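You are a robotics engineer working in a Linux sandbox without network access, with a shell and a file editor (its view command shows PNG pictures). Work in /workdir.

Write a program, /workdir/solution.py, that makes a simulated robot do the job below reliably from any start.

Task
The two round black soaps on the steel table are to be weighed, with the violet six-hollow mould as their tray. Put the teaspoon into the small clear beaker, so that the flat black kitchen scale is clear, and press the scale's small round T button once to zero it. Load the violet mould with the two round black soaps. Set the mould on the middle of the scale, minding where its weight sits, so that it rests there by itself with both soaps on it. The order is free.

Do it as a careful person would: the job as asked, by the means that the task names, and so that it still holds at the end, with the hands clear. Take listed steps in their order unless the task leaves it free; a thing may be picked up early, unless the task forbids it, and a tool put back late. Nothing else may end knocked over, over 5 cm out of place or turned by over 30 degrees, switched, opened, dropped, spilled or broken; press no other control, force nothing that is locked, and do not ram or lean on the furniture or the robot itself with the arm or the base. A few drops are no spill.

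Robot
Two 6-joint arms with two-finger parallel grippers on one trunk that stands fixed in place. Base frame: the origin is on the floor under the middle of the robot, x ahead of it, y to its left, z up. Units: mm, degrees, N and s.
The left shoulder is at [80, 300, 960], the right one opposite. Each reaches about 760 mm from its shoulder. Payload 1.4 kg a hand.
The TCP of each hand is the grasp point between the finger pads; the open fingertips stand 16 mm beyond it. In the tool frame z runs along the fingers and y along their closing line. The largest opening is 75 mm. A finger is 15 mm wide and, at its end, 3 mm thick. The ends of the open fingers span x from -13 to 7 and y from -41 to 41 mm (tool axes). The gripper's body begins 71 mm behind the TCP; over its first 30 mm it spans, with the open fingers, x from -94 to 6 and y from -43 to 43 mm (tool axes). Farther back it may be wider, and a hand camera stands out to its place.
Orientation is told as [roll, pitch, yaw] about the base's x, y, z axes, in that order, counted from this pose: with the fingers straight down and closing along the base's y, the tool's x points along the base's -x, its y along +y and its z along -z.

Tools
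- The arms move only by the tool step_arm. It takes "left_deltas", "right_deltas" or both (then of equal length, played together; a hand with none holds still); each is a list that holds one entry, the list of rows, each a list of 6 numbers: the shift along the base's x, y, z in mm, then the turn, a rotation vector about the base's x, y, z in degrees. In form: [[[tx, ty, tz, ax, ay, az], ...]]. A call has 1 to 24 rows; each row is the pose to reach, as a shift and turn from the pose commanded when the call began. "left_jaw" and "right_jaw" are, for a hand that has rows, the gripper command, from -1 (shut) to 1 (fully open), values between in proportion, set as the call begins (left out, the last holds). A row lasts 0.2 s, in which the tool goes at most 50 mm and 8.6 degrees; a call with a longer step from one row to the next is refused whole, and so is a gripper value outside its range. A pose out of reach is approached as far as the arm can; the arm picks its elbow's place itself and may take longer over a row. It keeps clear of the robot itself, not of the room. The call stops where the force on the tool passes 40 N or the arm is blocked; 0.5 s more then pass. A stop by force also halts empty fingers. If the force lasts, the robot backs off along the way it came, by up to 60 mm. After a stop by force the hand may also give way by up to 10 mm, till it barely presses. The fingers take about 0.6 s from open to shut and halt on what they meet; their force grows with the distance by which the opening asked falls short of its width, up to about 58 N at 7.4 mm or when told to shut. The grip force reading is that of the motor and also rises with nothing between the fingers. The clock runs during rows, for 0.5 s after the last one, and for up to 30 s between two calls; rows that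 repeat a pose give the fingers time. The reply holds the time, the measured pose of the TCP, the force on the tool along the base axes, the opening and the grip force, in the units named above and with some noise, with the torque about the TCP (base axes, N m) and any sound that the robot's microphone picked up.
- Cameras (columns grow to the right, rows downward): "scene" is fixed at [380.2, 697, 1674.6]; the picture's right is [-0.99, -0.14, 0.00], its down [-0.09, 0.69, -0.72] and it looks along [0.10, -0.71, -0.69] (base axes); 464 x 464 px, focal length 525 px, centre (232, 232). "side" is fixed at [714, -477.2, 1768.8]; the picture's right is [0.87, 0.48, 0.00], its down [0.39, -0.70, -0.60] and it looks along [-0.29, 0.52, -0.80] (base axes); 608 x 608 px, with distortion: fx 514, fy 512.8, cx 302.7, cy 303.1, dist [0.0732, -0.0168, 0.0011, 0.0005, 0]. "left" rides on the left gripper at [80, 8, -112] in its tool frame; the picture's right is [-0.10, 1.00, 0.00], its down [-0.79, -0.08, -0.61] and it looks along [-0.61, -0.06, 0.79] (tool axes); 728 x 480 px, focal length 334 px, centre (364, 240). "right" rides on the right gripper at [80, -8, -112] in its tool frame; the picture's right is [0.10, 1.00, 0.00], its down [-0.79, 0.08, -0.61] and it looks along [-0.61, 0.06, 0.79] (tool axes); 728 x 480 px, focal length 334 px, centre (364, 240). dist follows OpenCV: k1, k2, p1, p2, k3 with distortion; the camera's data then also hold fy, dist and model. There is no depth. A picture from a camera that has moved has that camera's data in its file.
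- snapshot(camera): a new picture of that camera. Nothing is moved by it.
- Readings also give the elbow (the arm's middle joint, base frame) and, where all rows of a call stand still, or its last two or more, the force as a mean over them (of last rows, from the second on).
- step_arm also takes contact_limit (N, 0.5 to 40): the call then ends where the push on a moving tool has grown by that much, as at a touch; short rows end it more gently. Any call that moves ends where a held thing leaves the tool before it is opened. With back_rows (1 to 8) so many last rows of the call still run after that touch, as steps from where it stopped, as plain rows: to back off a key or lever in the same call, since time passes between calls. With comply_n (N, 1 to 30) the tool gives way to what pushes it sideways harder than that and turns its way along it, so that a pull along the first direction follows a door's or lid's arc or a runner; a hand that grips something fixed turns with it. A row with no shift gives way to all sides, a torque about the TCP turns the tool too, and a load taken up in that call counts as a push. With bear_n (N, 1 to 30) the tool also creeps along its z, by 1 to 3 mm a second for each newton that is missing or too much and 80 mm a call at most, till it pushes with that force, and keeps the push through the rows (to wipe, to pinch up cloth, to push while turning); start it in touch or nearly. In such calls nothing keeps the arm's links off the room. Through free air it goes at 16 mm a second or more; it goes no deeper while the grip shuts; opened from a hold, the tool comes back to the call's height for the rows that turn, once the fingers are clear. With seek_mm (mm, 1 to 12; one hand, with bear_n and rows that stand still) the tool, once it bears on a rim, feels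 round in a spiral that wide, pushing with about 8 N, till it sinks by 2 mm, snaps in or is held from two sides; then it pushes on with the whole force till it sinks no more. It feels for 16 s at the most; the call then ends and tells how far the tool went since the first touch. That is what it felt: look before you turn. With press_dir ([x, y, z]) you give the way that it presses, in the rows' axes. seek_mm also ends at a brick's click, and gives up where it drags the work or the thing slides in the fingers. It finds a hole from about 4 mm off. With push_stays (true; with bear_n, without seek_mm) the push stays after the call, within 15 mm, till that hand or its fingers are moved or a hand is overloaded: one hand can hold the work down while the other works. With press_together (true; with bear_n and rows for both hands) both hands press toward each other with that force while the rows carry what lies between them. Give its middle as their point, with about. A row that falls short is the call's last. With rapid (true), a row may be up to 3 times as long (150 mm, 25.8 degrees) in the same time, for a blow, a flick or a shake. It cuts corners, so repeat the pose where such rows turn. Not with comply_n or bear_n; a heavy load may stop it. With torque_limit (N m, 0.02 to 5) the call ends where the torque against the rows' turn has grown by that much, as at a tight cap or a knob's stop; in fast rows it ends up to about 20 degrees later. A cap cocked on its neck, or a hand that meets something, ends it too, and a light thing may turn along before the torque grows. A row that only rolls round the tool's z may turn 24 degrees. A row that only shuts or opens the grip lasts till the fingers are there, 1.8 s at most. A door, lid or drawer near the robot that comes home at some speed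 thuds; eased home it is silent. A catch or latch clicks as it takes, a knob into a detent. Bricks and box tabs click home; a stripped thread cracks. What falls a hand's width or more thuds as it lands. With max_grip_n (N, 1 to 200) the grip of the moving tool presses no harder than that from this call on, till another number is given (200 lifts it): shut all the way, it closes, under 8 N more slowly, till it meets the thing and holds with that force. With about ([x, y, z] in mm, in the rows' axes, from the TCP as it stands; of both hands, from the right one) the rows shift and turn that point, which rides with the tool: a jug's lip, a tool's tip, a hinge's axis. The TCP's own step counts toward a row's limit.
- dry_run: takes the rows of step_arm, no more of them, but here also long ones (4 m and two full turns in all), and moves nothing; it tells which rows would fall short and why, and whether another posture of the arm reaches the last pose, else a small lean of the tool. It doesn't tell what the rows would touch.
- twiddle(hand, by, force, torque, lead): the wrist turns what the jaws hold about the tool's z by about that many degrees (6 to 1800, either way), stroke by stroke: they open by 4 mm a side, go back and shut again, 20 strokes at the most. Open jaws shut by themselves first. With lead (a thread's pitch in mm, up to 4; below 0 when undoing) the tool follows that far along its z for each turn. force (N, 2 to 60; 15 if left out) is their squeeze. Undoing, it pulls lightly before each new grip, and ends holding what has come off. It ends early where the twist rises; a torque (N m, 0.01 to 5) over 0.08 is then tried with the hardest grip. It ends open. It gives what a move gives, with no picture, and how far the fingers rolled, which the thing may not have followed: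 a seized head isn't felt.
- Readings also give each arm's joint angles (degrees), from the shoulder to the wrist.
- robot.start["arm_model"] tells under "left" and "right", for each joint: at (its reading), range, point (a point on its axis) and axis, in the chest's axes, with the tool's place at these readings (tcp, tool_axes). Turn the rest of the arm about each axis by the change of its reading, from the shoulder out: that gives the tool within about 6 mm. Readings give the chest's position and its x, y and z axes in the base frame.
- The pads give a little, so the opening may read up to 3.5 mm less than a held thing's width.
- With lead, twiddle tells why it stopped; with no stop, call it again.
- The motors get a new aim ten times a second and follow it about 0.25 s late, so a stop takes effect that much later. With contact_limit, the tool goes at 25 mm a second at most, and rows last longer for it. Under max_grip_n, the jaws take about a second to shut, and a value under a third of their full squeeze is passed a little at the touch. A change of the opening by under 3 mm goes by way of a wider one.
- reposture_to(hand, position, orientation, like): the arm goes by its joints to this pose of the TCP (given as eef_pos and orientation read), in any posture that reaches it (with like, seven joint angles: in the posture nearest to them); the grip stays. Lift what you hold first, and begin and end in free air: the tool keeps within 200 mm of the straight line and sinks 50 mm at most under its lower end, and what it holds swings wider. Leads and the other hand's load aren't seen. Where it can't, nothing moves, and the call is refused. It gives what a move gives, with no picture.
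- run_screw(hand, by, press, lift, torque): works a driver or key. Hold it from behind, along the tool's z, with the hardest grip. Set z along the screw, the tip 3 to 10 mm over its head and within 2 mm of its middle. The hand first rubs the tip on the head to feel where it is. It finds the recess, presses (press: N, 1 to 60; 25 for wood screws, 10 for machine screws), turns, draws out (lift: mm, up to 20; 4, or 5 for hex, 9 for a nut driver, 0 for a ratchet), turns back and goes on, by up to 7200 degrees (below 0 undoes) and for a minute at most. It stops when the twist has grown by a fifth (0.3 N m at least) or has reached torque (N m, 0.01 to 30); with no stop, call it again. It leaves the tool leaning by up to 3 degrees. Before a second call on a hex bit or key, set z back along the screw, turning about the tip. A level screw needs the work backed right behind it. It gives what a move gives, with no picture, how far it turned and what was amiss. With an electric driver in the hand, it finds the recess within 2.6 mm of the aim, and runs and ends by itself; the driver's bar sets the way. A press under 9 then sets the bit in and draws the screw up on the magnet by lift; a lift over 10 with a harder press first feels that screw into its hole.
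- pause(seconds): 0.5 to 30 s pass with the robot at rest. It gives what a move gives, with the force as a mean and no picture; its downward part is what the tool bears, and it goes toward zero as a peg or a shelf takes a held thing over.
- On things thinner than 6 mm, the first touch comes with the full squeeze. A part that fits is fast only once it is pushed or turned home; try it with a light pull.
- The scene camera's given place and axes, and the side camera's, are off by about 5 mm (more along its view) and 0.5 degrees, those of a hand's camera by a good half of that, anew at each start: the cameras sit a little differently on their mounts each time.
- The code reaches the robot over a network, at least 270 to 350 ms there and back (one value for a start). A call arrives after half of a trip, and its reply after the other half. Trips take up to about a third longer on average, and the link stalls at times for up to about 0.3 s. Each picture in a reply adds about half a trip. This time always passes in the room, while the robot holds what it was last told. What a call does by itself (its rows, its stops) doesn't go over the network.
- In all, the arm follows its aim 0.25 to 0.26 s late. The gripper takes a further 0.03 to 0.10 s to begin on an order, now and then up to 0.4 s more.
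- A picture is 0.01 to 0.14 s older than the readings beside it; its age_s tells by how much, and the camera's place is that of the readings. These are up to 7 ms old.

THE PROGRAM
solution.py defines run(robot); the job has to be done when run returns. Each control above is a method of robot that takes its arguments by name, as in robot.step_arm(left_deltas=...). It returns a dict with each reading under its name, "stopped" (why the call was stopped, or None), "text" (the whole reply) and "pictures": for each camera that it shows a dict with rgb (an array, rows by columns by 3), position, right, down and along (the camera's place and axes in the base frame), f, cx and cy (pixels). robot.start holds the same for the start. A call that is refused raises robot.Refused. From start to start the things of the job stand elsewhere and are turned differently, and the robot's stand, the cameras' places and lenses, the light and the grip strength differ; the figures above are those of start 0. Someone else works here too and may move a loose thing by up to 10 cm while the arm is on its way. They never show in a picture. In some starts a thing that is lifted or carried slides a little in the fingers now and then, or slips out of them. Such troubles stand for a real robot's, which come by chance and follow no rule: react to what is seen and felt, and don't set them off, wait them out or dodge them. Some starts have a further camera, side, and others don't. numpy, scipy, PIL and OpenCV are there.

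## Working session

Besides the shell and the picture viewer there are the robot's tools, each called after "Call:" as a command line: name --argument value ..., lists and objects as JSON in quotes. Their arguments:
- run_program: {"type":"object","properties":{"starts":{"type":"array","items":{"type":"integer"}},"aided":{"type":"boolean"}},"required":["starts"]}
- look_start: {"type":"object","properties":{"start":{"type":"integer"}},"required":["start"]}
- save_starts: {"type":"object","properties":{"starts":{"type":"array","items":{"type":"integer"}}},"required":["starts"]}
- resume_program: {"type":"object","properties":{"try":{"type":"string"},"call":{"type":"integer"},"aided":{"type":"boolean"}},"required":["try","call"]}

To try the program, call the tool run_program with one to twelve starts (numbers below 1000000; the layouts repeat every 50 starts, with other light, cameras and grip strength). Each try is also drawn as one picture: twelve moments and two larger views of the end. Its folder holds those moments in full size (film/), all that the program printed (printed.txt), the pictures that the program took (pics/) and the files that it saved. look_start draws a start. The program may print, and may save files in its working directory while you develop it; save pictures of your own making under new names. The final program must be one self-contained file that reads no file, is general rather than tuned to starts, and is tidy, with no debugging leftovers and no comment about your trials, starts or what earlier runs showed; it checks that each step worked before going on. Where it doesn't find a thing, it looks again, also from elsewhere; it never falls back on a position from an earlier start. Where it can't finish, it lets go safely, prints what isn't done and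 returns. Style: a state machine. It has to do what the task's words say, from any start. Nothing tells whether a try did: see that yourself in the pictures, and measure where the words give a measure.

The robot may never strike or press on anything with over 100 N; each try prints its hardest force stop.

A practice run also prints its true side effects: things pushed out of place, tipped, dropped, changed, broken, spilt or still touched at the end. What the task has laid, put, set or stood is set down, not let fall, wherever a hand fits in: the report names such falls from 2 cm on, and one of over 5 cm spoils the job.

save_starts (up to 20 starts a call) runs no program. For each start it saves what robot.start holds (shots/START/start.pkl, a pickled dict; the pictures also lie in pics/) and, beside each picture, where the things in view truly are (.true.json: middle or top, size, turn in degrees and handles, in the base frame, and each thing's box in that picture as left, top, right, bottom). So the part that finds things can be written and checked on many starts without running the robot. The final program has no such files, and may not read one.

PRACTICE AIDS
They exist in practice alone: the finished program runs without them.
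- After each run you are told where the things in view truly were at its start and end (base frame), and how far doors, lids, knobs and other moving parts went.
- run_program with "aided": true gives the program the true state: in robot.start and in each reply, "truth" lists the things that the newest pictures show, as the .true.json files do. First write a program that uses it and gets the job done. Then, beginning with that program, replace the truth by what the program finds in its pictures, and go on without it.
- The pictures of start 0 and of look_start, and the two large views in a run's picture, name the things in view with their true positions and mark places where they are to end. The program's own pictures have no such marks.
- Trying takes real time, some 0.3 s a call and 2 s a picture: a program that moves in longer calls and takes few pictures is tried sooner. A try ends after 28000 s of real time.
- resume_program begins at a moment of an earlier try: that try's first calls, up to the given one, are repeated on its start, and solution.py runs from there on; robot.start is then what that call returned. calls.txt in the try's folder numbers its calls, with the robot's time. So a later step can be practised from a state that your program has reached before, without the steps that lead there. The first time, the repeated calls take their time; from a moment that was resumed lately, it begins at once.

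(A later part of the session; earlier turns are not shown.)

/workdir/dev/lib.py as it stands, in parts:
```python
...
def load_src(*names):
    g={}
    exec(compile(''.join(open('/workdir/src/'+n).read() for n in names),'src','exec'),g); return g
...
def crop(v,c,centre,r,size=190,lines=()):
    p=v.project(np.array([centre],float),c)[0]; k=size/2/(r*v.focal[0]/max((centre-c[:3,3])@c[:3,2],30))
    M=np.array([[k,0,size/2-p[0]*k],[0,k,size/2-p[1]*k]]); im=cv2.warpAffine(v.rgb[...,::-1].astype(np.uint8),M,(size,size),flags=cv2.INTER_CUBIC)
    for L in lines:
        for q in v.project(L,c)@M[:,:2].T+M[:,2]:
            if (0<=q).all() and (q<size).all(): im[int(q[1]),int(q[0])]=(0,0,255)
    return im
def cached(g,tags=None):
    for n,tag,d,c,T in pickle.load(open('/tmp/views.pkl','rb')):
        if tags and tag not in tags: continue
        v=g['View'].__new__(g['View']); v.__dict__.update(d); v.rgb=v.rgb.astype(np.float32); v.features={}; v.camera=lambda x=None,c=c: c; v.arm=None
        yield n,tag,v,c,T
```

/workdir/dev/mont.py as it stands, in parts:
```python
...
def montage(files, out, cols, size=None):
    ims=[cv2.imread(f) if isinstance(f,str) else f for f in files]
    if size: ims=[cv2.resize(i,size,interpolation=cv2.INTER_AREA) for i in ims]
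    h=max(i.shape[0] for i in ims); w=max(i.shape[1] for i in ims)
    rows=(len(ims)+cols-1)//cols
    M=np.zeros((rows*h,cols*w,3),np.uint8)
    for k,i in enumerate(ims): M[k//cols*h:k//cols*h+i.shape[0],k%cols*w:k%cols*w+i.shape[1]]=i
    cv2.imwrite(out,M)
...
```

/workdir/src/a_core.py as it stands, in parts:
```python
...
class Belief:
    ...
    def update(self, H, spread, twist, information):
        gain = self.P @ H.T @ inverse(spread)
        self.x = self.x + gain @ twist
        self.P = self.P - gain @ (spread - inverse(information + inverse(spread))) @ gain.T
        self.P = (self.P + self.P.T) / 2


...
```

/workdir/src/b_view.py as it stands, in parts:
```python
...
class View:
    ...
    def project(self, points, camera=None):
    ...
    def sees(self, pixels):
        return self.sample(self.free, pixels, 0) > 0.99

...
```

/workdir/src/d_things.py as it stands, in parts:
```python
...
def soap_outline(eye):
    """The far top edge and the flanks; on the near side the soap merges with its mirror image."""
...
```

```bash
cd /workdir/runs/013_start0; ls | head -5; du -sh .; head -c 16000 log.txt
```

```text
calls.txt
film
film.png
log.txt
pics
84M	.
   0.0 c0 ===== rise 
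   1.9 c1    l 5r [ 306.  297. 1025.] tilt 12 miss [-1.2 -2.5  0.4] 0.2 w 75.0 F 2 mg 13 
   4.0 c2    r 5r [ 307. -300. 1026.] tilt 12 miss [ 0.7 -1.1  0.5] 0.3 w 75.0 F 2 mg 13 
   4.0 c2 ===== survey 
   5.5 c3    l 2r [ 290.  339. 1060.] tilt 12 miss [-0.4 -1.5  0.4] 0.2 w 75.0 F 3 mg 5 
   7.1 c4    r 2r [ 290. -341. 1062.] tilt 12 miss [-0.2 -0.8  2.3] 0.3 w 75.0 F 2 mg 5 
   7.1 c5   pic 1 scene
   7.1 c6   pic 2 side
   7.1 c6       cand mould [(0.85, [521.0, -82.0, 900.0]), (0.58, [521.0, -7.0, 900.0])]
   7.1 c6       ok mould 311/311=1.00 s0 err [ 1.8 -2.7] -0
   7.1 c6  -- calibrate right
  11.3 c7    r 8r [ 435. -156. 1069.] tilt 25 miss [-3.1  1.6  1.7] 0.6 w 75.0 F 6 mg 6 
  11.3 c8   pic 3 right
  11.3 c9   pic 4 scene
  11.3 c10   pic 5 side
  11.3 c10       ok mould 311/311=1.00 s0 err [ 1.6 -2.4] -0
  11.3 c10       ok mould 290/305=0.95 s0 err [ 3.1 -1.7] 0
  11.3 c10       ok mould 275/294=0.94 s1 err [ 2.5 -1.9] 0
  11.3 c10  -- find soap 1
  11.3 c11   pic 6 scene
  11.3 c11       cand soap 1 [(0.72, [478.0, 18.0, 930.0]), (0.7, [478.0, -60.0, 930.0]), (0.68, [602.0, -280.0, 900.0])]
  11.3 c12   pic 7 side
  11.3 c12       cand soap 1 [(0.66, [566.0, -172.0, 930.0]), (0.65, [566.0, -94.0, 930.0]), (0.58, [656.0, 198.0, 900.0])]
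  17.5 c13    r 8r [ 289. -341. 1059.] tilt 12 miss [-0.6 -0.9 -0.9] 0.3 w 75.0 F 4 mg 5 
  20.6 c14    l 10r [ 409.   64. 1082.] tilt 25 miss [-0.1 -0.7  0. ] 0.4 w 75.0 F 4 mg 5 
  20.6 c15   pic 8 left
  20.6 c15       ok mould 275/275=1.00 s2 err [ 0.6 -1.3] 0
  20.6 c15       cand soap 1 [(0.54, [644.0, 98.0, 900.0]), (0.52, [462.0, -58.0, 930.0]), (0.49, [462.0, 12.0, 930.0])]
  24.6 c16    l 10r [ 291.  342. 1061.] tilt 12 miss [1.1 1.8 1.5] 0.2 w 75.0 F 7 mg 6 
  27.2 c17    r 7r [ 474. -195. 1073.] tilt 30 miss [-0.8  0.1 -0.8] 0.3 w 75.0 F 7 mg 7 
  27.2 c18   pic 9 right
  27.2 c18       ok mould 254/276=0.92 s1 err [ 0.7 -1.2] 0
  27.2 c18       cand soap 1 [(0.76, [598.0, -280.0, 900.0]), (0.39, [550.0, -268.0, 900.0]), (0.38, [524.0, -182.0, 930.0])]
  27.2 c18       ok soap 1 39/55=0.71 s0 err [-0.3 -1.8]
  27.2 c18  -- find soap 2
  27.2 c19   pic 10 scene
  27.2 c19       cand soap 2 [(0.71, [476.0, 18.0, 930.0]), (0.7, [480.0, -280.0, 900.0]), (0.69, [476.0, -58.0, 930.0])]
  27.2 c20   pic 11 side
  27.2 c20       cand soap 2 [(0.66, [566.0, -172.0, 930.0]), (0.65, [566.0, -94.0, 930.0]), (0.58, [654.0, 200.0, 900.0])]
  32.4 c21    r 7r [ 291. -339. 1061.] tilt 12 miss [0.9 1.  1.3] 0.3 w 75.0 F 1 mg 5 
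  35.5 c22    l 10r [ 411.   59. 1081.] tilt 25 miss [ 3.1 -5.1 -1.1] 0.4 w 75.0 F 7 mg 6 
  35.5 c23   pic 12 left
  35.5 c23       ok mould 281/281=1.00 s0 err [ 0.5 -1. ] 0
  35.5 c23       cand soap 2 [(0.53, [644.0, 98.0, 900.0]), (0.51, [460.0, 12.0, 930.0]), (0.5, [460.0, -58.0, 930.0])]
  39.4 c24    l 10r [ 289.  339. 1056.] tilt 12 miss [-0.6 -1.  -3.8] 0.5 w 75.0 F 5 mg 6 
  41.9 c25    r 7r [ 474. -195. 1074.] tilt 30 miss [ 0.2  0.7 -0.3] 0.4 w 75.0 F 0 mg 7 
  41.9 c26   pic 13 right
  41.9 c26       ok mould 255/276=0.92 s0 err [ 0.4 -0.9] 0
  41.9 c26       ok soap 1 39/55=0.71 s0 err [-0.2 -1.8]
  41.9 c26       cand soap 2 [(0.39, [462.0, -100.0, 930.0]), (0.38, [524.0, -182.0, 930.0]), (0.37, [548.0, -268.0, 900.0])]
  45.2 c27    r 7r [ 290. -340. 1061.] tilt 12 miss [0.5 0.2 1.1] 0.4 w 75.0 F 4 mg 5 
  47.2 c28    l 4r [ 413.  367. 1057.] tilt 20 miss [ 1.5  0.2 -1.9] 0.3 w 75.0 F 9 mg 9 
  47.2 c29   pic 14 left
  47.2 c29       cand soap 2 [(0.37, [596.0, 222.0, 900.0]), (0.3, [472.0, 224.0, 900.0])]
  49.5 c30    l 3r [ 521.  365. 1070.] tilt 30 miss [4.6 2.1 0.2] 0.4 w 75.0 F 2 mg 13 
  49.5 c31   pic 15 left
  49.5 c31       cand soap 2 [(0.63, [636.0, 214.0, 900.0]), (0.43, [608.0, 222.0, 900.0])]
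  49.5 c31       NO soap 2 18/55=0.33 s0 err [ 36. 494.]
  52.3 c32    l 5r [ 410.  233. 1055.] tilt 19 miss [-1.4  0.4 -3.9] 0.8 w 75.0 F 7 mg 14 
  52.3 c33   pic 16 left
  52.3 c33       ok mould 241/241=1.00 s4 err [ 0.2 -0.8] 0
  52.3 c33       ok soap 1 40/53=0.75 s0 err [-0.7 -1.8]
  52.3 c33       cand soap 2 [(0.64, [644.0, 202.0, 900.0]), (0.4, [644.0, 104.0, 900.0])]
  52.3 c33       ok soap 2 35/54=0.65 s0 err [ 43.9 482.1]
  52.3 c33  -- calibrate left
  55.3 c34    l 6r [ 445.   43. 1065.] tilt 25 miss [-0.4 -1.5 -0.8] 0.2 w 75.0 F 10 mg 6 
  55.3 c35   pic 17 left
  55.3 c36   pic 18 scene
  55.3 c37   pic 19 side
  55.3 c37       ok mould 207/212=0.98 s0 err [ 0.3 -0.9] 0
  55.3 c37       ok mould 281/311=0.90 s0 err [ 0.4 -1.1] 0
  55.3 c37       ok mould 282/283=1.00 s0 err [ 0.4 -1.1] 0
  55.3 c37  -- find scale
  55.3 c38   pic 20 scene
  55.3 c38       cand scale [(0.51, [398.0, 146.0, 900.0]), (0.49, [569.0, 125.0, 900.0])]
  55.3 c39   pic 21 side
  55.3 c39       cand scale [(0.48, [716.0, 371.0, 900.0]), (0.42, [725.0, 332.0, 900.0])]
  60.8 c40    l 5r [ 347.  169. 1060.] tilt 15 miss [ 0.7 -1.  -1.4] 0.4 w 75.0 F 5 mg 7 
  60.8 c41   pic 22 left
  60.8 c41       ok mould 144/144=1.00 s3 err [ 0.4 -0.9] 0
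  60.8 c41       cand scale [(0.38, [398.0, 146.0, 900.0]), (0.37, [476.0, 131.0, 900.0])]
  64.5 c42    l 9r [ 581.  362. 1057.] tilt 35 miss [2.4 5.6 1.2] 0.4 w 75.0 F 10 mg 7 
  64.5 c43   pic 23 left
  64.5 c43       NO soap 2 18/55=0.33 s2 err [ 43.9 482. ]
  64.5 c43       cand scale [(0.41, [800.0, 272.0, 900.0]), (0.38, [791.0, 380.0, 900.0])]
  67.3 c44    l 5r [ 424.  369. 1057.] tilt 14 miss [ 0.2 -0.8 -4.5] 0.6 w 75.0 F 1 mg 6 
  67.3 c45   pic 24 left
  67.3 c45       NO soap 2 9/30=0.30 s0 err [ 43.9 482. ]
  67.3 c45       cand scale [(0.27, [531.0, 215.0, 900.0]), (0.22, [471.0, 260.0, 900.0])]
  69.8 c46    l 3r [ 517.  364. 1068.] tilt 30 miss [1.1 1.2 0.6] 0.2 w 75.0 F 1 mg 10 
  69.8 c47   pic 25 left
  69.8 c47       NO soap 2 22/55=0.40 s2 err [ 43.9 482. ]
  69.8 c47       cand scale [(0.39, [793.0, 377.0, 900.0]), (0.38, [802.0, 269.0, 900.0])]
  72.7 c48    l 5r [ 423.  229. 1062.] tilt 15 miss [-0.9 -1.2  0.5] 0.4 w 75.0 F 2 mg 6 
  72.7 c49   pic 26 left
  72.7 c49       ok mould 232/235=0.99 s1 err [ 0.3 -0.8] 0
  72.7 c49       ok soap 1 40/53=0.75 s0 err [-0.8 -1.8]
  72.7 c49       NO soap 2 32/54=0.59 s0 err [ 43.8 482. ]
  72.7 c49       cand scale [(0.49, [396.0, 151.0, 900.0]), (0.48, [474.0, 130.0, 900.0])]
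  72.7 c49       NO scale 62/126=0.49 s0 err [-174.    1.] 0
  72.7 c49       NO scale 27/71=0.38 s2 err [-96. -20.] -2
  75.4 c50    l 3r [ 515.  235. 1071.] tilt 30 miss [-1.  -1.6  3.5] 0.5 w 75.0 F 5 mg 10 
  75.4 c51   pic 27 left
  75.4 c51       ok mould 111/111=1.00 s14 err [-0.8 -0.7] 0
  75.4 c51       NO soap 2 20/55=0.36 s0 err [ 42.2 481.9]
  75.4 c51       cand scale [(0.43, [562.0, 130.0, 900.0]), (0.41, [535.0, 127.0, 900.0])]
  78.3 c52    l 5r [ 420.   95. 1052.] tilt 19 miss [ 0.9 -0.5 -3.4] 0.9 w 75.0 F 2 mg 10 
  78.3 c53   pic 28 left
  78.3 c53       ok mould 222/223=1.00 s2 err [-0.9 -0.8] 0
  78.3 c53       NO soap 2 21/54=0.39 s0 err [ 42.1 481.8]
  78.3 c53       cand scale [(0.53, [396.0, 150.0, 900.0]), (0.38, [567.0, 126.0, 900.0])]
  78.3 c53       NO scale 64/122=0.52 s1 err [-174.    0.] 0
  81.0 c54    l 4r [ 511.  114. 1053.] tilt 34 miss [-1.2  1.2 -3.1] 0.8 w 75.0 F 6 mg 9 
  81.0 c55   pic 29 left
  81.0 c55       ok mould 248/249=1.00 s4 err [-1.1 -0.8] 0
  81.0 c55       ok soap 1 38/53=0.72 s0 err [-1.9 -1.6]
  81.0 c55       NO soap 2 20/55=0.36 s0 err [ 41.7 481.7]
  81.0 c55       cand scale [(0.33, [532.0, 129.0, 900.0]), (0.31, [520.0, 162.0, 900.0])]
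  85.0 c56    l 10r [ 287.  339. 1061.] tilt 12 miss [-3.1 -1.5  1. ] 0.3 w 75.0 F 2 mg 6 
  87.7 c57    r 8r [ 415. -132. 1053.] tilt 20 miss [-1.5 -2.1 -2.1] 0.3 w 75.0 F 6 mg 5 
  87.7 c58   pic 30 right
  87.7 c58       ok mould 264/280=0.94 s1 err [-1.2 -0.6] 0
  87.7 c58       ok soap 1 36/54=0.67 s0 err [-2.  -1.5]
  87.7 c58       cand scale [(0.35, [312.0, -10.0, 900.0]), (0.31, [339.0, 47.0, 900.0])]
  90.4 c59    r 4r [ 513. -143. 1051.] tilt 34 miss [ 3.8  1.6 -5.1] 0.7 w 75.0 F 8 mg 11 
  90.4 c60   pic 31 right
  90.4 c60       ok mould 197/213=0.92 s10 err [-1.5  0.2] 0
  90.4 c60       ok soap 1 32/43=0.74 s1 err [-2.7 -0.8]
  90.4 c60       NO soap 2 27/53=0.51 s3 err [ 41.7 482.5]
  90.4 c60       cand scale [(0.27, [715.0, -19.0, 900.0]), (0.26, [715.0, -136.0, 900.0])]
  93.3 c61    r 5r [ 409. -266. 1057.] tilt 20 miss [-1.4  1.2  1.3] 0.4 w 75.0 F 5 mg 14 
  93.3 c62   pic 32 right
  93.3 c62       ok mould 261/275=0.95 s6 err [-2.3 -0.6] 0
  93.3 c62       ok soap 1 45/54=0.83 s1 err [-3.5 -1.7]
  93.3 c62       NO soap 2 31/53=0.58 s6 err [ 41.  481.7]
  93.3 c62       cand scale [(0.32, [384.0, -305.0, 900.0]), (0.32, [348.0, -113.0, 900.0])]
  96.1 c63    r 4r [ 515. -271. 1068.] tilt 30 miss [-0.2 -1.3  1.2] 0.3 w 75.0 F 6 mg 13 
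  96.1 c64   pic 33 right
  96.1 c64       ok mould 151/162=0.93 s1 err [-2.6 -0.7] 0
  96.1 c64       ok soap 1 41/56=0.73 s0 err [-3.8 -1.7]
  96.1 c64       cand scale [(0.26, [709.0, -107.0, 900.0]), (0.24, [712.0, -152.0, 900.0])]
  98.9 c65    r 5r [ 415. -401. 1055.] tilt 20 miss [ 2.5  0.6 -0.9] 0.2 w 75.0 F 5 mg 14 
  98.9 c66   pic 34 right
  98.9 c66       ok mould 81/86=0.94 s1 err [-2.8 -0.8] 0
  98.9 c66       ok soap 1 43/54=0.80 s0 err [-4.  -1.9]
  98.9 c66       cand scale [(0.45, [648.0, -585.0, 900.0]), (0.4, [639.0, -549.0, 900.0])]
 101.3 c67    r 3r [ 518. -396. 1068.] tilt 30 miss [ 0.6 -0.8  1.2] 0.4 w 75.0 F 8 mg 11 
 101.3 c68   pic 35 right
 101.3 c68       ok mould 26/27=0.96 s5 err [-2.5 -0.7] 0
 101.3 c68       ok soap 1 43/55=0.78 s3 err [-3.6 -1.6]
 101.3 c68       cand scale [(0.22, [703.0, -279.0, 900.0]), (0.21, [796.0, -588.0, 900.0])]
 101.3 c68 ===== recover the scale is not to be seen
 101.3 c68 ===== survey 
 104.7 c69    r 7r [ 291. -338. 1061.] tilt 12 miss [0.8 1.8 0.6] 0.2 w 75.0 F 4 mg 5 
 104.7 c70   pic 36 scene
 104.7 c71   pic 37 side
 104.7 c71       ok mould 311/311=1.00 s0 err [-2.3 -0.7] 0
 104.7 c71       ok mould 286/311=0.92 s0 err [-2.2 -0.8] 0
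 104.7 c71  -- calibrate right
 108.3 c72    r 7r [ 435. -157. 1064.] tilt 25 miss [ 0.8 -0.5 -2.6] 0.3 w 75.0 F 5 mg 7 
 108.3 c73   pic 38 right
 108.3 c74   pic 39 scene
 108.3 c75   pic 40 side
 108.3 c75       ok mould 311/311=1.00 s0 err [-2.2 -0.8] 0
 108.3 c75       ok mould 276/300=0.92 s0 err [-2.2 -0.8] 0
 108.3 c75       ok mould 275/292=0.94 s1 err [-2.2 -0.8] 0
 108.3 c75  -- find soap 1
 112.2 c76    r 5r [ 514. -286. 1052.] tilt 26 miss [ 0.2 -1.1  0.4] 0.6 w 75.0 F 8 mg 11 
 112.2 c77   pic 41 right
 112.2 c77       ok mould 153/163=0.94 s3 err [-2.3 -0.8] 0
 112.2 c77       ok soap 1 46/56=0.82 s0 err [-3.6 -1.8]
 112.2 c77  -- find soap 2
 115.3 c78    r 7r [ 288. -341. 1064.] tilt 12 miss [-2.3 -0.2  3.7] 0.2 w 75.0 F 4 mg 5 
 118.0 c79    l 8r [ 521.  224. 1073.] tilt 31 miss [2.7 1.2 2.6] 0.9 w 75.0 F 6 mg 7 
 118.0 c80   pic 42 left
 118.0 c80       ok mould 117/117=1.00 s3 err [-2.1 -1. ] 0
 118.0 c80       NO soap 2 20/55=0.36 s0 err [ 41.2 481.3]
 118.0 c80       cand soap 2 [(0.56, [641.0, 99.0, 900.0]), (0.47, [643.0, 203.0, 900.0]), (0.42, [527.0, 43.0, 930.0])]
 120.5 c81    l 3r [ 527.  254. 1072.] tilt 30 miss [-0.4  0.2  2.1] 0.3 w 75.0 F 5 mg 9 
 120.5 c82   pic 43 left
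 120.5 c82       ok mould 208/213=0.98 s6 err [-2.2 -1. ] 0
 120.5 c82       ok soap 1 38/53=0.72 s0 err [-3.4 -1.9]
 120.5 c82       cand soap 2 [(0.57, [539.0, 33.0, 930.0]), (0.56, [643.0, 101.0, 900.0]), (0.55, [643.0, 203.0, 900.0])]
 120.5 c83   pic 44 scene
 120.5 c83       cand soap 2 [(0.47, [506.0, 310.0, 900.0]), (0.45, [482.0, 214.0, 900.0]), (0.11, [588.0, -206.0, 930.0])]
 120.5 c84   pic 45 side
 120.5 c84       cand soap 2 [(0.66, [562.0, -172.0, 930.0]), (0.64, [482.0, -172.0, 930.0]), (0.62, [480.0, -280.0, 900.0])]
 125.6 c85    l 8r [ 289.  339. 1061.] tilt 12 miss [-1.1 -1.4  0.9] 0.2 w 75.0 F 3 mg 6 
 128.1 c86    r 7r [ 483. -192. 1081.] tilt 25 miss [ 1.2  0.2 -1.3] 0.3 w 75.0 F 8 mg 4 
 128.1 c87   pic 46 right
 128.1 c87       ok mould 250/273=0.92 s2 err [-2.2 -1. ] 0
 128.1 c87       ok soap 1 40/55=0.73 s0 err [-3.4 -1.9]
 128.1 c87       cand soap 2 [(0.43, [462.0, -98.0, 930.0]), (0.4, [536.0, -170.0, 930.0]), (0.35, [546.0, -266.0, 900.0])]
 131.3 c88    r 7r [ 289. -339. 1060.] tilt 12 miss [-1.3 -0.   0.4] 0.3 w 75.0 F 5 mg 5 
 133.4 c89    l 5r [ 436.  309. 1061.] tilt 20 miss [0.4 1.1 2.8] 0.3 w 75.0 F 4 mg 8 
 133.4 c90   pic 47 left
 133.4 c90       ok mould 81/81=1.00 s1 err [-2.2 -1.1] 0
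 133.4 c90       cand soap 2 [(0.41, [572.0, 154.0, 900.0]), (0.38, [438.0, 142.0, 900.0])]
 135.8 c91    l 2r [ 425.  369. 1064.] tilt 15 miss [ 1.3 -0.3  0.2] 0.4 w 75.0 F 6 mg 5 
 135.8 c92   pic 48 left
 135.8 c92       cand soap 2 [(0.31, [478.0, 218.0, 900.0]), (0.3, [604.0, 216.0, 900.0])]
 138.2 c93    l 3r [ 514.  363. 1071.] tilt 30 miss [-2.3  0.   0.4] 0.3 w 75.0 F 7 mg 10 
 138.2 c94   pic 49 left
 138.2 c94       cand soap 2 [(0.53, [640.0, 210.0, 900.0]), (0.41, [614.0, 214.0, 900.0])]
 141.1 c95    l 5r [ 424.  230. 1064.] tilt 15 miss [ 0.3 -0.7  0.2] 0.4 w 75.0 F 2 mg 5 
 141.1 c96   pic 50 left
 141.1 c96       ok mould 233/236=0.99 s1 err [-2.2 -1.1] 0
 141.1 c96       ok soap 1 39/53=0.74 s0 err [-3.3 -2. ]
 141.1 c96       cand soap 2 [(0.6, [642.0, 200.0, 900.0]), (0.4, [572.0, 158.0, 900.0])]
 141.1 c96       NO soap 2 31/54=0.57 s0 err [ 42. 480.]
 143.5 c97    l 3r [ 513.  235. 1074.] tilt 30 miss [-3.1 -1.8  3.4] 0.1 w 75.0 F 8 mg 9 
 143.5 c98   pic 51 left
 143.5 c98       ok mould 111/111=1.00 s6 err [-2.3 -1. ] 0
 143.5 c98       cand soap 2 [(0.55, [642.0, 100.0, 900.0]), (0.5, [642.0, 206.0, 900.0])]
 146.4 c99    l 5r [ 418.   95. 1053.] tilt 19 miss [-1.9  0.  -5.1] 0.8 w 75.0 F 5 mg 9 
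 146.4 c100   pic 52 left
 146.4 c100       ok mould 224/224=1.00 s3 err [-2.4 -1. ] 0
 146.4 c100       cand soap 2 [(0.52, [642.0, 204.0, 900.0]), (0.41, [530.0, 16.0, 930.0]), (0.39, [458.0, 16.0, 930.0])]
 148.8 c101    l 3r [ 515.  113. 1060.] tilt 36 miss [3.1 0.4 1.5] 0.7 w 75.0 F 1 mg 14 
 148.8 c102   pic 53 left
 148.8 c102       ok mould 226/226=1.00 s4 err [-2.4 -1. ] 0
 148.8 c102       ok soap 1 36/53=0.68 s0 err [-3.5 -1.9]
 148.8 c102       cand soap 2 [(0.57, [642.0, 98.0, 900.0]), (0.55, [642.0, 204.0, 900.0]), (0.5, [534.0, -48.0, 930.0])]
 152.7 c103    l 10r [ 285.  341. 1059.] tilt 12 miss [-5.5  0.  -0.7] 0.3 w 75.0 F 4 mg 6 
 155.3 c104    r 8r [ 416. -132. 1060.] tilt 20 miss [-0.7 -1.9  1. ] 0.4 w 75.0 F 6 mg 6 
 155.3 c105   pic 54 right
 155.3 c105       ok mould 272/285=0.95 s1 err [-2.4 -1. ] 0
 155.3 c105       ok soap 1 34/55=0.62 s0 err [-3.5 -1.9]
 155.3 c105       cand soap 2 [(0.48, [542.0, -266.0, 900.0]), (0.47, [456.0, -166.0, 930.0]), (0.4, [458.0, -96.0, 930.0])]
 158.1 c106    r 4r [ 510. -146. 1052.] tilt 34 miss [ 0.6 -0.6 -6.6] 0.7 w 75.0 F 8 mg 10 
 158.1 c107   pic 55 right
 158.1 c107       ok mould 199/218=0.91 s9 err [-2.3 -0.9] 0
 158.1 c107       ok soap 1 32/43=0.74 s1 err [-3.5 -1.9]
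 158.1 c107       cand soap 2 [(0.48, [594.0, 40.0, 930.0]), (0.38, [532.0, -168.0, 930.0]), (0.3, [806.0, -264.0, 900.0])]
 160.9 c108    r 5r [ 414. -266. 1057.] tilt 20 miss [ 3.1  1.5 -1.4] 0.2 w 75.0 F 5 mg 14 
 160.9 c109   pic 56 right
 160.9 c109       ok mould 259/276=0.94 s2 err [-2.4 -0.9] 0
 160.9 c109       ok soap 1 46/55=0.84 s1 err [-3.6 -1.9]
 160.9 c109       cand soap 2 [(0.77, [476.0, -280.0, 900.0]), (0.41, [540.0, -278.0, 900.0]), (0.4, [454.0, -102.0, 930.0])]
 160.9 c109       ok soap 2 44/56=0.79 s0 err [-3.4 -1.4]
 160.9 c109  -- calibrate left
 163.9 c110    r 5r [ 290. -340. 1063.] tilt 12 miss [-0.3  0.9  2.9] 0.3 w 75.0 F 4 mg 5 
 167.2 c111    l 11r [ 444.   42. 1070.] tilt 26 miss [ 1.1 -3.2  2.5] 0.8 w 75.0 F 5 mg 6 
 167.2 c112   pic 57 left
 167.2 c113   pic 58 scene
 167.2 c114   pic 59 side
 167.2 c114       ok mould 209/213=0.98 s0 err [-2.4 -0.9] 0
 167.2 c114       ok mould 282/311=0.91 s0 err [-2.4 -0.9] 0
 167.2 c114       ok mould 288/289=1.00 s2 err [-2.4 -0.9] 0
 
```

```bash
cd /workdir/runs/013_start0; awk '/===== make_room/{f=1} f' log.txt | grep -v "mould\|soap" | head -75 | cut -c1-150
```

```text
 179.9 c122 ===== make_room 
 179.9 c122 ===== clear_scale 
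 179.9 c122  -- take left spoon
 189.3 c123    l 18r [555. 103. 984.] tilt 22 miss [ 0.4 -0.8 -0.3] 0.4 w 22.3 F 0 mg 9 
 189.3 c124   pic 65 left
 189.3 c124       ok scale 110/139=0.79 s14 err [-1.3 -0.4] 0
 189.3 c124       ok spoon 52/77=0.68 s7 err [0.1 0.6] 0
 191.6 c125    l 2r [552. 105. 943.] tilt 22 miss [-0.6  1.4 -3.1] 0.6 w 22.3 F 8 mg 12 
 192.8 c126    l 1r [553. 104. 945.] tilt 23 miss [ 0.8 -0.2  0.1] 0.7 w 22.3 F 2 mg 14 
 192.8 c127   pic 66 left
 192.8 c127       ok scale 87/119=0.73 s12 err [-1.5 -0.4] 0
 192.8 c127       ok spoon 65/75=0.87 s3 err [-0.7  0. ] 0
 194.8 c128    l 1r [551. 103. 948.] tilt 22 miss [-0.4 -0.   2.2] 0.3 w 22.3 F 2 mg 14 
 196.1 c129    l 1r [551. 104. 949.] tilt 22 miss [-0.3  0.4  3.9] 0.3 w 22.3 F 1 mg 14 
 197.5 c130    l 1r [551. 103. 945.] tilt 22 miss [-0.3 -0.4 -0.8] 0.2 w 22.3 F 7 mg 14 
 199.2 c131    l 3r [552. 103. 938.] tilt 23 miss [ 0.9 -0.4  5.5] 0.6 w 22.3 F 7 mg 15 T
 201.7 c132    l jaw 0 -> 6.9
 203.3 c133    l 3r [553. 103. 963.] tilt 23 miss [0.2 1.  1.2] 0.3 w 6.9 F 7 mg 13 
 203.3 c133 ===== insert_spoon 
 214.3 c135    !! stopped in row 22 (left hand): the held thing left the tool; the commanded pose is now the measured one ['heard: thud']
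 214.3 c135    l 44r [ 567.  315. 1151.] tilt 69 miss [-0.  -2.2 15.4] 3.5 w 0.9 F 5 mg 1 
 214.3 c135 ===== recover the left arm was stopped: stopped in row 22 (left hand): the held thing left the tool; the commanded pose is now the measure
 216.3 c136    l jaw 30 -> 30.0
 216.3 c136  -- find spoon
 220.3 c137    l 14r [ 501.  163. 1048.] tilt 24 miss [ -1.    2.4 -16. ] 2.2 w 74.8 F 7 mg 1 
 220.3 c138   pic 67 left
 220.3 c138       ok scale 145/145=1.00 s7 err [-1.3 -0.5] 0
 220.3 c138       ok beaker 35/58=0.60 s10 err [-3.6 -2.9]
 220.3 c138       NO spoon 1/100=0.01 s0 err [   6.3 -182. ] -19
 220.3 c138       cand spoon [(0.41, [490.0, 67.0, 917.0]), (0.4, [496.0, 55.0, 900.0]), (0.37, [530.0, 54.0, 900.0])]
 224.1 c139    l 5r [ 513.  206. 1043.] tilt 28 miss [ -4.3   0.4 -14. ] 1.9 w 74.8 F 3 mg 9 
 224.1 c140   pic 68 left
 224.1 c140       ok scale 125/135=0.93 s4 err [-1.3 -0.7] 0
 224.1 c140       NO beaker 3/21=0.14 s0 err [-3.7 -2.9]
 224.1 c140       cand spoon [(0.35, [535.0, 46.0, 900.0]), (0.33, [616.0, 247.0, 900.0]), (0.33, [547.0, 67.0, 917.0])]
 224.1 c141   pic 69 scene
 224.1 c141       cand spoon [(0.58, [449.0, 306.0, 900.0]), (0.57, [546.0, 404.0, 900.0]), (0.53, [546.0, 221.0, 917.0])]
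 224.1 c142   pic 70 side
 224.1 c142       cand spoon [(0.61, [568.0, -326.0, 900.0]), (0.56, [644.0, -260.0, 900.0]), (0.41, [656.0, 126.0, 917.0])]
 239.6 c143    l 12r [ 287.  341. 1051.] tilt 11 miss [-3.4  1.1 -9.5] 2.2 w 74.8 F 5 mg 2 
 242.0 c144    r 6r [ 487. -323. 1048.] tilt 25 miss [ 1.8 -0.5  1.4] 0.1 w 75.0 F 5 mg 7 
 242.0 c145   pic 71 right
 242.0 c145       cand spoon [(0.4, [568.0, -314.0, 900.0]), (0.4, [600.0, -314.0, 900.0]), (0.27, [494.0, -196.0, 930.0])]
 245.7 c146    r 6r [ 292. -338. 1062.] tilt 12 miss [2.5 1.3 2.1] 0.3 w 75.0 F 3 mg 5 
 247.5 c147    l 3r [ 397.  305. 1052.] tilt 15 miss [ 5.3 -0.7 -6.7] 0.9 w 74.8 F 6 mg 8 
 247.5 c148   pic 72 left
 247.5 c148       ok scale 98/104=0.94 s4 err [-1.  -0.7] 0
 247.5 c148       ok beaker 60/105=0.57 s1 err [-3.3 -2.8]
 247.5 c148       cand spoon [(0.36, [413.0, 472.0, 900.0]), (0.35, [414.0, 446.0, 900.0]), (0.32, [466.0, 167.0, 917.0])]
 250.4 c149    l 2r [ 423.  366. 1053.] tilt 14 miss [-1.1 -3.7 -6.6] 1.1 w 74.8 F 5 mg 6 
 250.4 c150   pic 73 left
 250.4 c150       ok scale 102/106=0.96 s8 err [-0.9 -0.7] 0
 250.4 c150       NO beaker 35/80=0.44 s2 err [-3.2 -2.7]
 250.4 c150       cand spoon [(0.36, [524.0, 252.0, 900.0]), (0.35, [414.0, 545.0, 900.0]), (0.28, [483.0, 214.0, 917.0])]
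 253.5 c151    l 3r [ 517.  366. 1060.] tilt 29 miss [ 0.2  3.6 -5.1] 0.7 w 74.8 F 12 mg 11 
 253.5 c152   pic 74 left
 253.5 c152       ok scale 34/39=0.87 s2 err [-0.9 -0.7] 0
 253.5 c152       ok beaker 56/101=0.55 s4 err [-3.  -2.7]
 253.5 c152       cand spoon [(0.36, [595.0, 251.0, 900.0]), (0.3, [620.0, 251.0, 900.0]), (0.3, [667.0, 214.0, 917.0])]
 257.0 c153    l 5r [ 423.  229. 1051.] tilt 14 miss [-1.5 -1.2 -8.7] 1.4 w 74.8 F 6 mg 6 
 257.0 c154   pic 75 left
 257.0 c154       ok scale 107/111=0.96 s3 err [-0.8 -0.8] 0
 257.0 c154       ok beaker 33/62=0.53 s2 err [-2.8 -2.6]
 257.0 c154       cand spoon [(0.39, [418.0, 50.0, 900.0]), (0.34, [482.0, 115.0, 917.0]), (0.34, [440.0, 157.0, 900.0])]
 260.1 c155    l 3r [ 518.  237. 1062.] tilt 30 miss [ 1.6  0.6 -3.8] 0.7 w 74.8 F 7 mg 11 
 260.1 c156   pic 76 left
 260.1 c156       ok scale 89/89=1.00 s5 err [-0.8 -0.8] 0
 260.1 c156       ok beaker 59/96=0.61 s4 err [-2.9 -2.6]
 260.1 c156       cand spoon [(0.35, [536.0, 70.0, 917.0]), (0.34, [544.0, 54.0, 900.0]), (0.34, [510.0, 70.0, 917.0])]
 263.6 c157    l 5r [ 416.   95. 1045.] tilt 19 miss [-3.3 -0.8 -8. ] 1.1 w 74.8 F 4 mg 11 
 263.6 c158   pic 77 left
 263.6 c158       ok scale 146/146=1.00 s8 err [-0.7 -0.8] 0
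 263.6 c158       cand spoon [(0.44, [417.0, -40.0, 900.0]), (0.4, [418.0, -69.0, 900.0]), (0.4, [490.0, 64.0, 917.0])]
 267.2 c159    l 4r [ 540.  103. 1025.] tilt 35 miss [-2.3  1.9 -5.4] 0.8 w 74.8 F 3 mg 12 
 267.2 c160   pic 78 left
```

```bash
cd /workdir/dev; cat >> lib.py <<'E'
def saved(g,run,n):
    d=pickle.load(open(f'/workdir/runs/{run}/v{n:03d}.pkl','rb'))
    v=g['View'].__new__(g['View']); v.__dict__.update({k:d[k] for k in('focal','centre','distortion')}); v.rgb=cv2.imdecode(d['rgb'],1).astype(np.float32); v.free=cv2.imdecode(d['free'],0)
    v.features={}; v.camera=lambda x=None,c=d['cam']: c; v.arm=None
    return v,d
E
cat > t2.py <<'E'
from lib import *; from mont import montage
g=load_src('a_core.py','b_view.py','c_room.py','d_things.py'); globals().update(g)
ims=[]
for n,tag,v,c,T in cached(g,('right soap hover','right soaps')):
    if n in(1,8,18,29):
        B=np.r_[T['soap'][0]['centre'][:2],900.]
        if v.sees(v.project(B[None]))[0]: ims.append(crop(v,c,B+[0,0,8],50,300,[B+e.points for e in soap_outline(c[:3,3]-B)]))
montage(ims[:8],'m.png',4)
E
python3 t2.py
```

```text
(no output)
```

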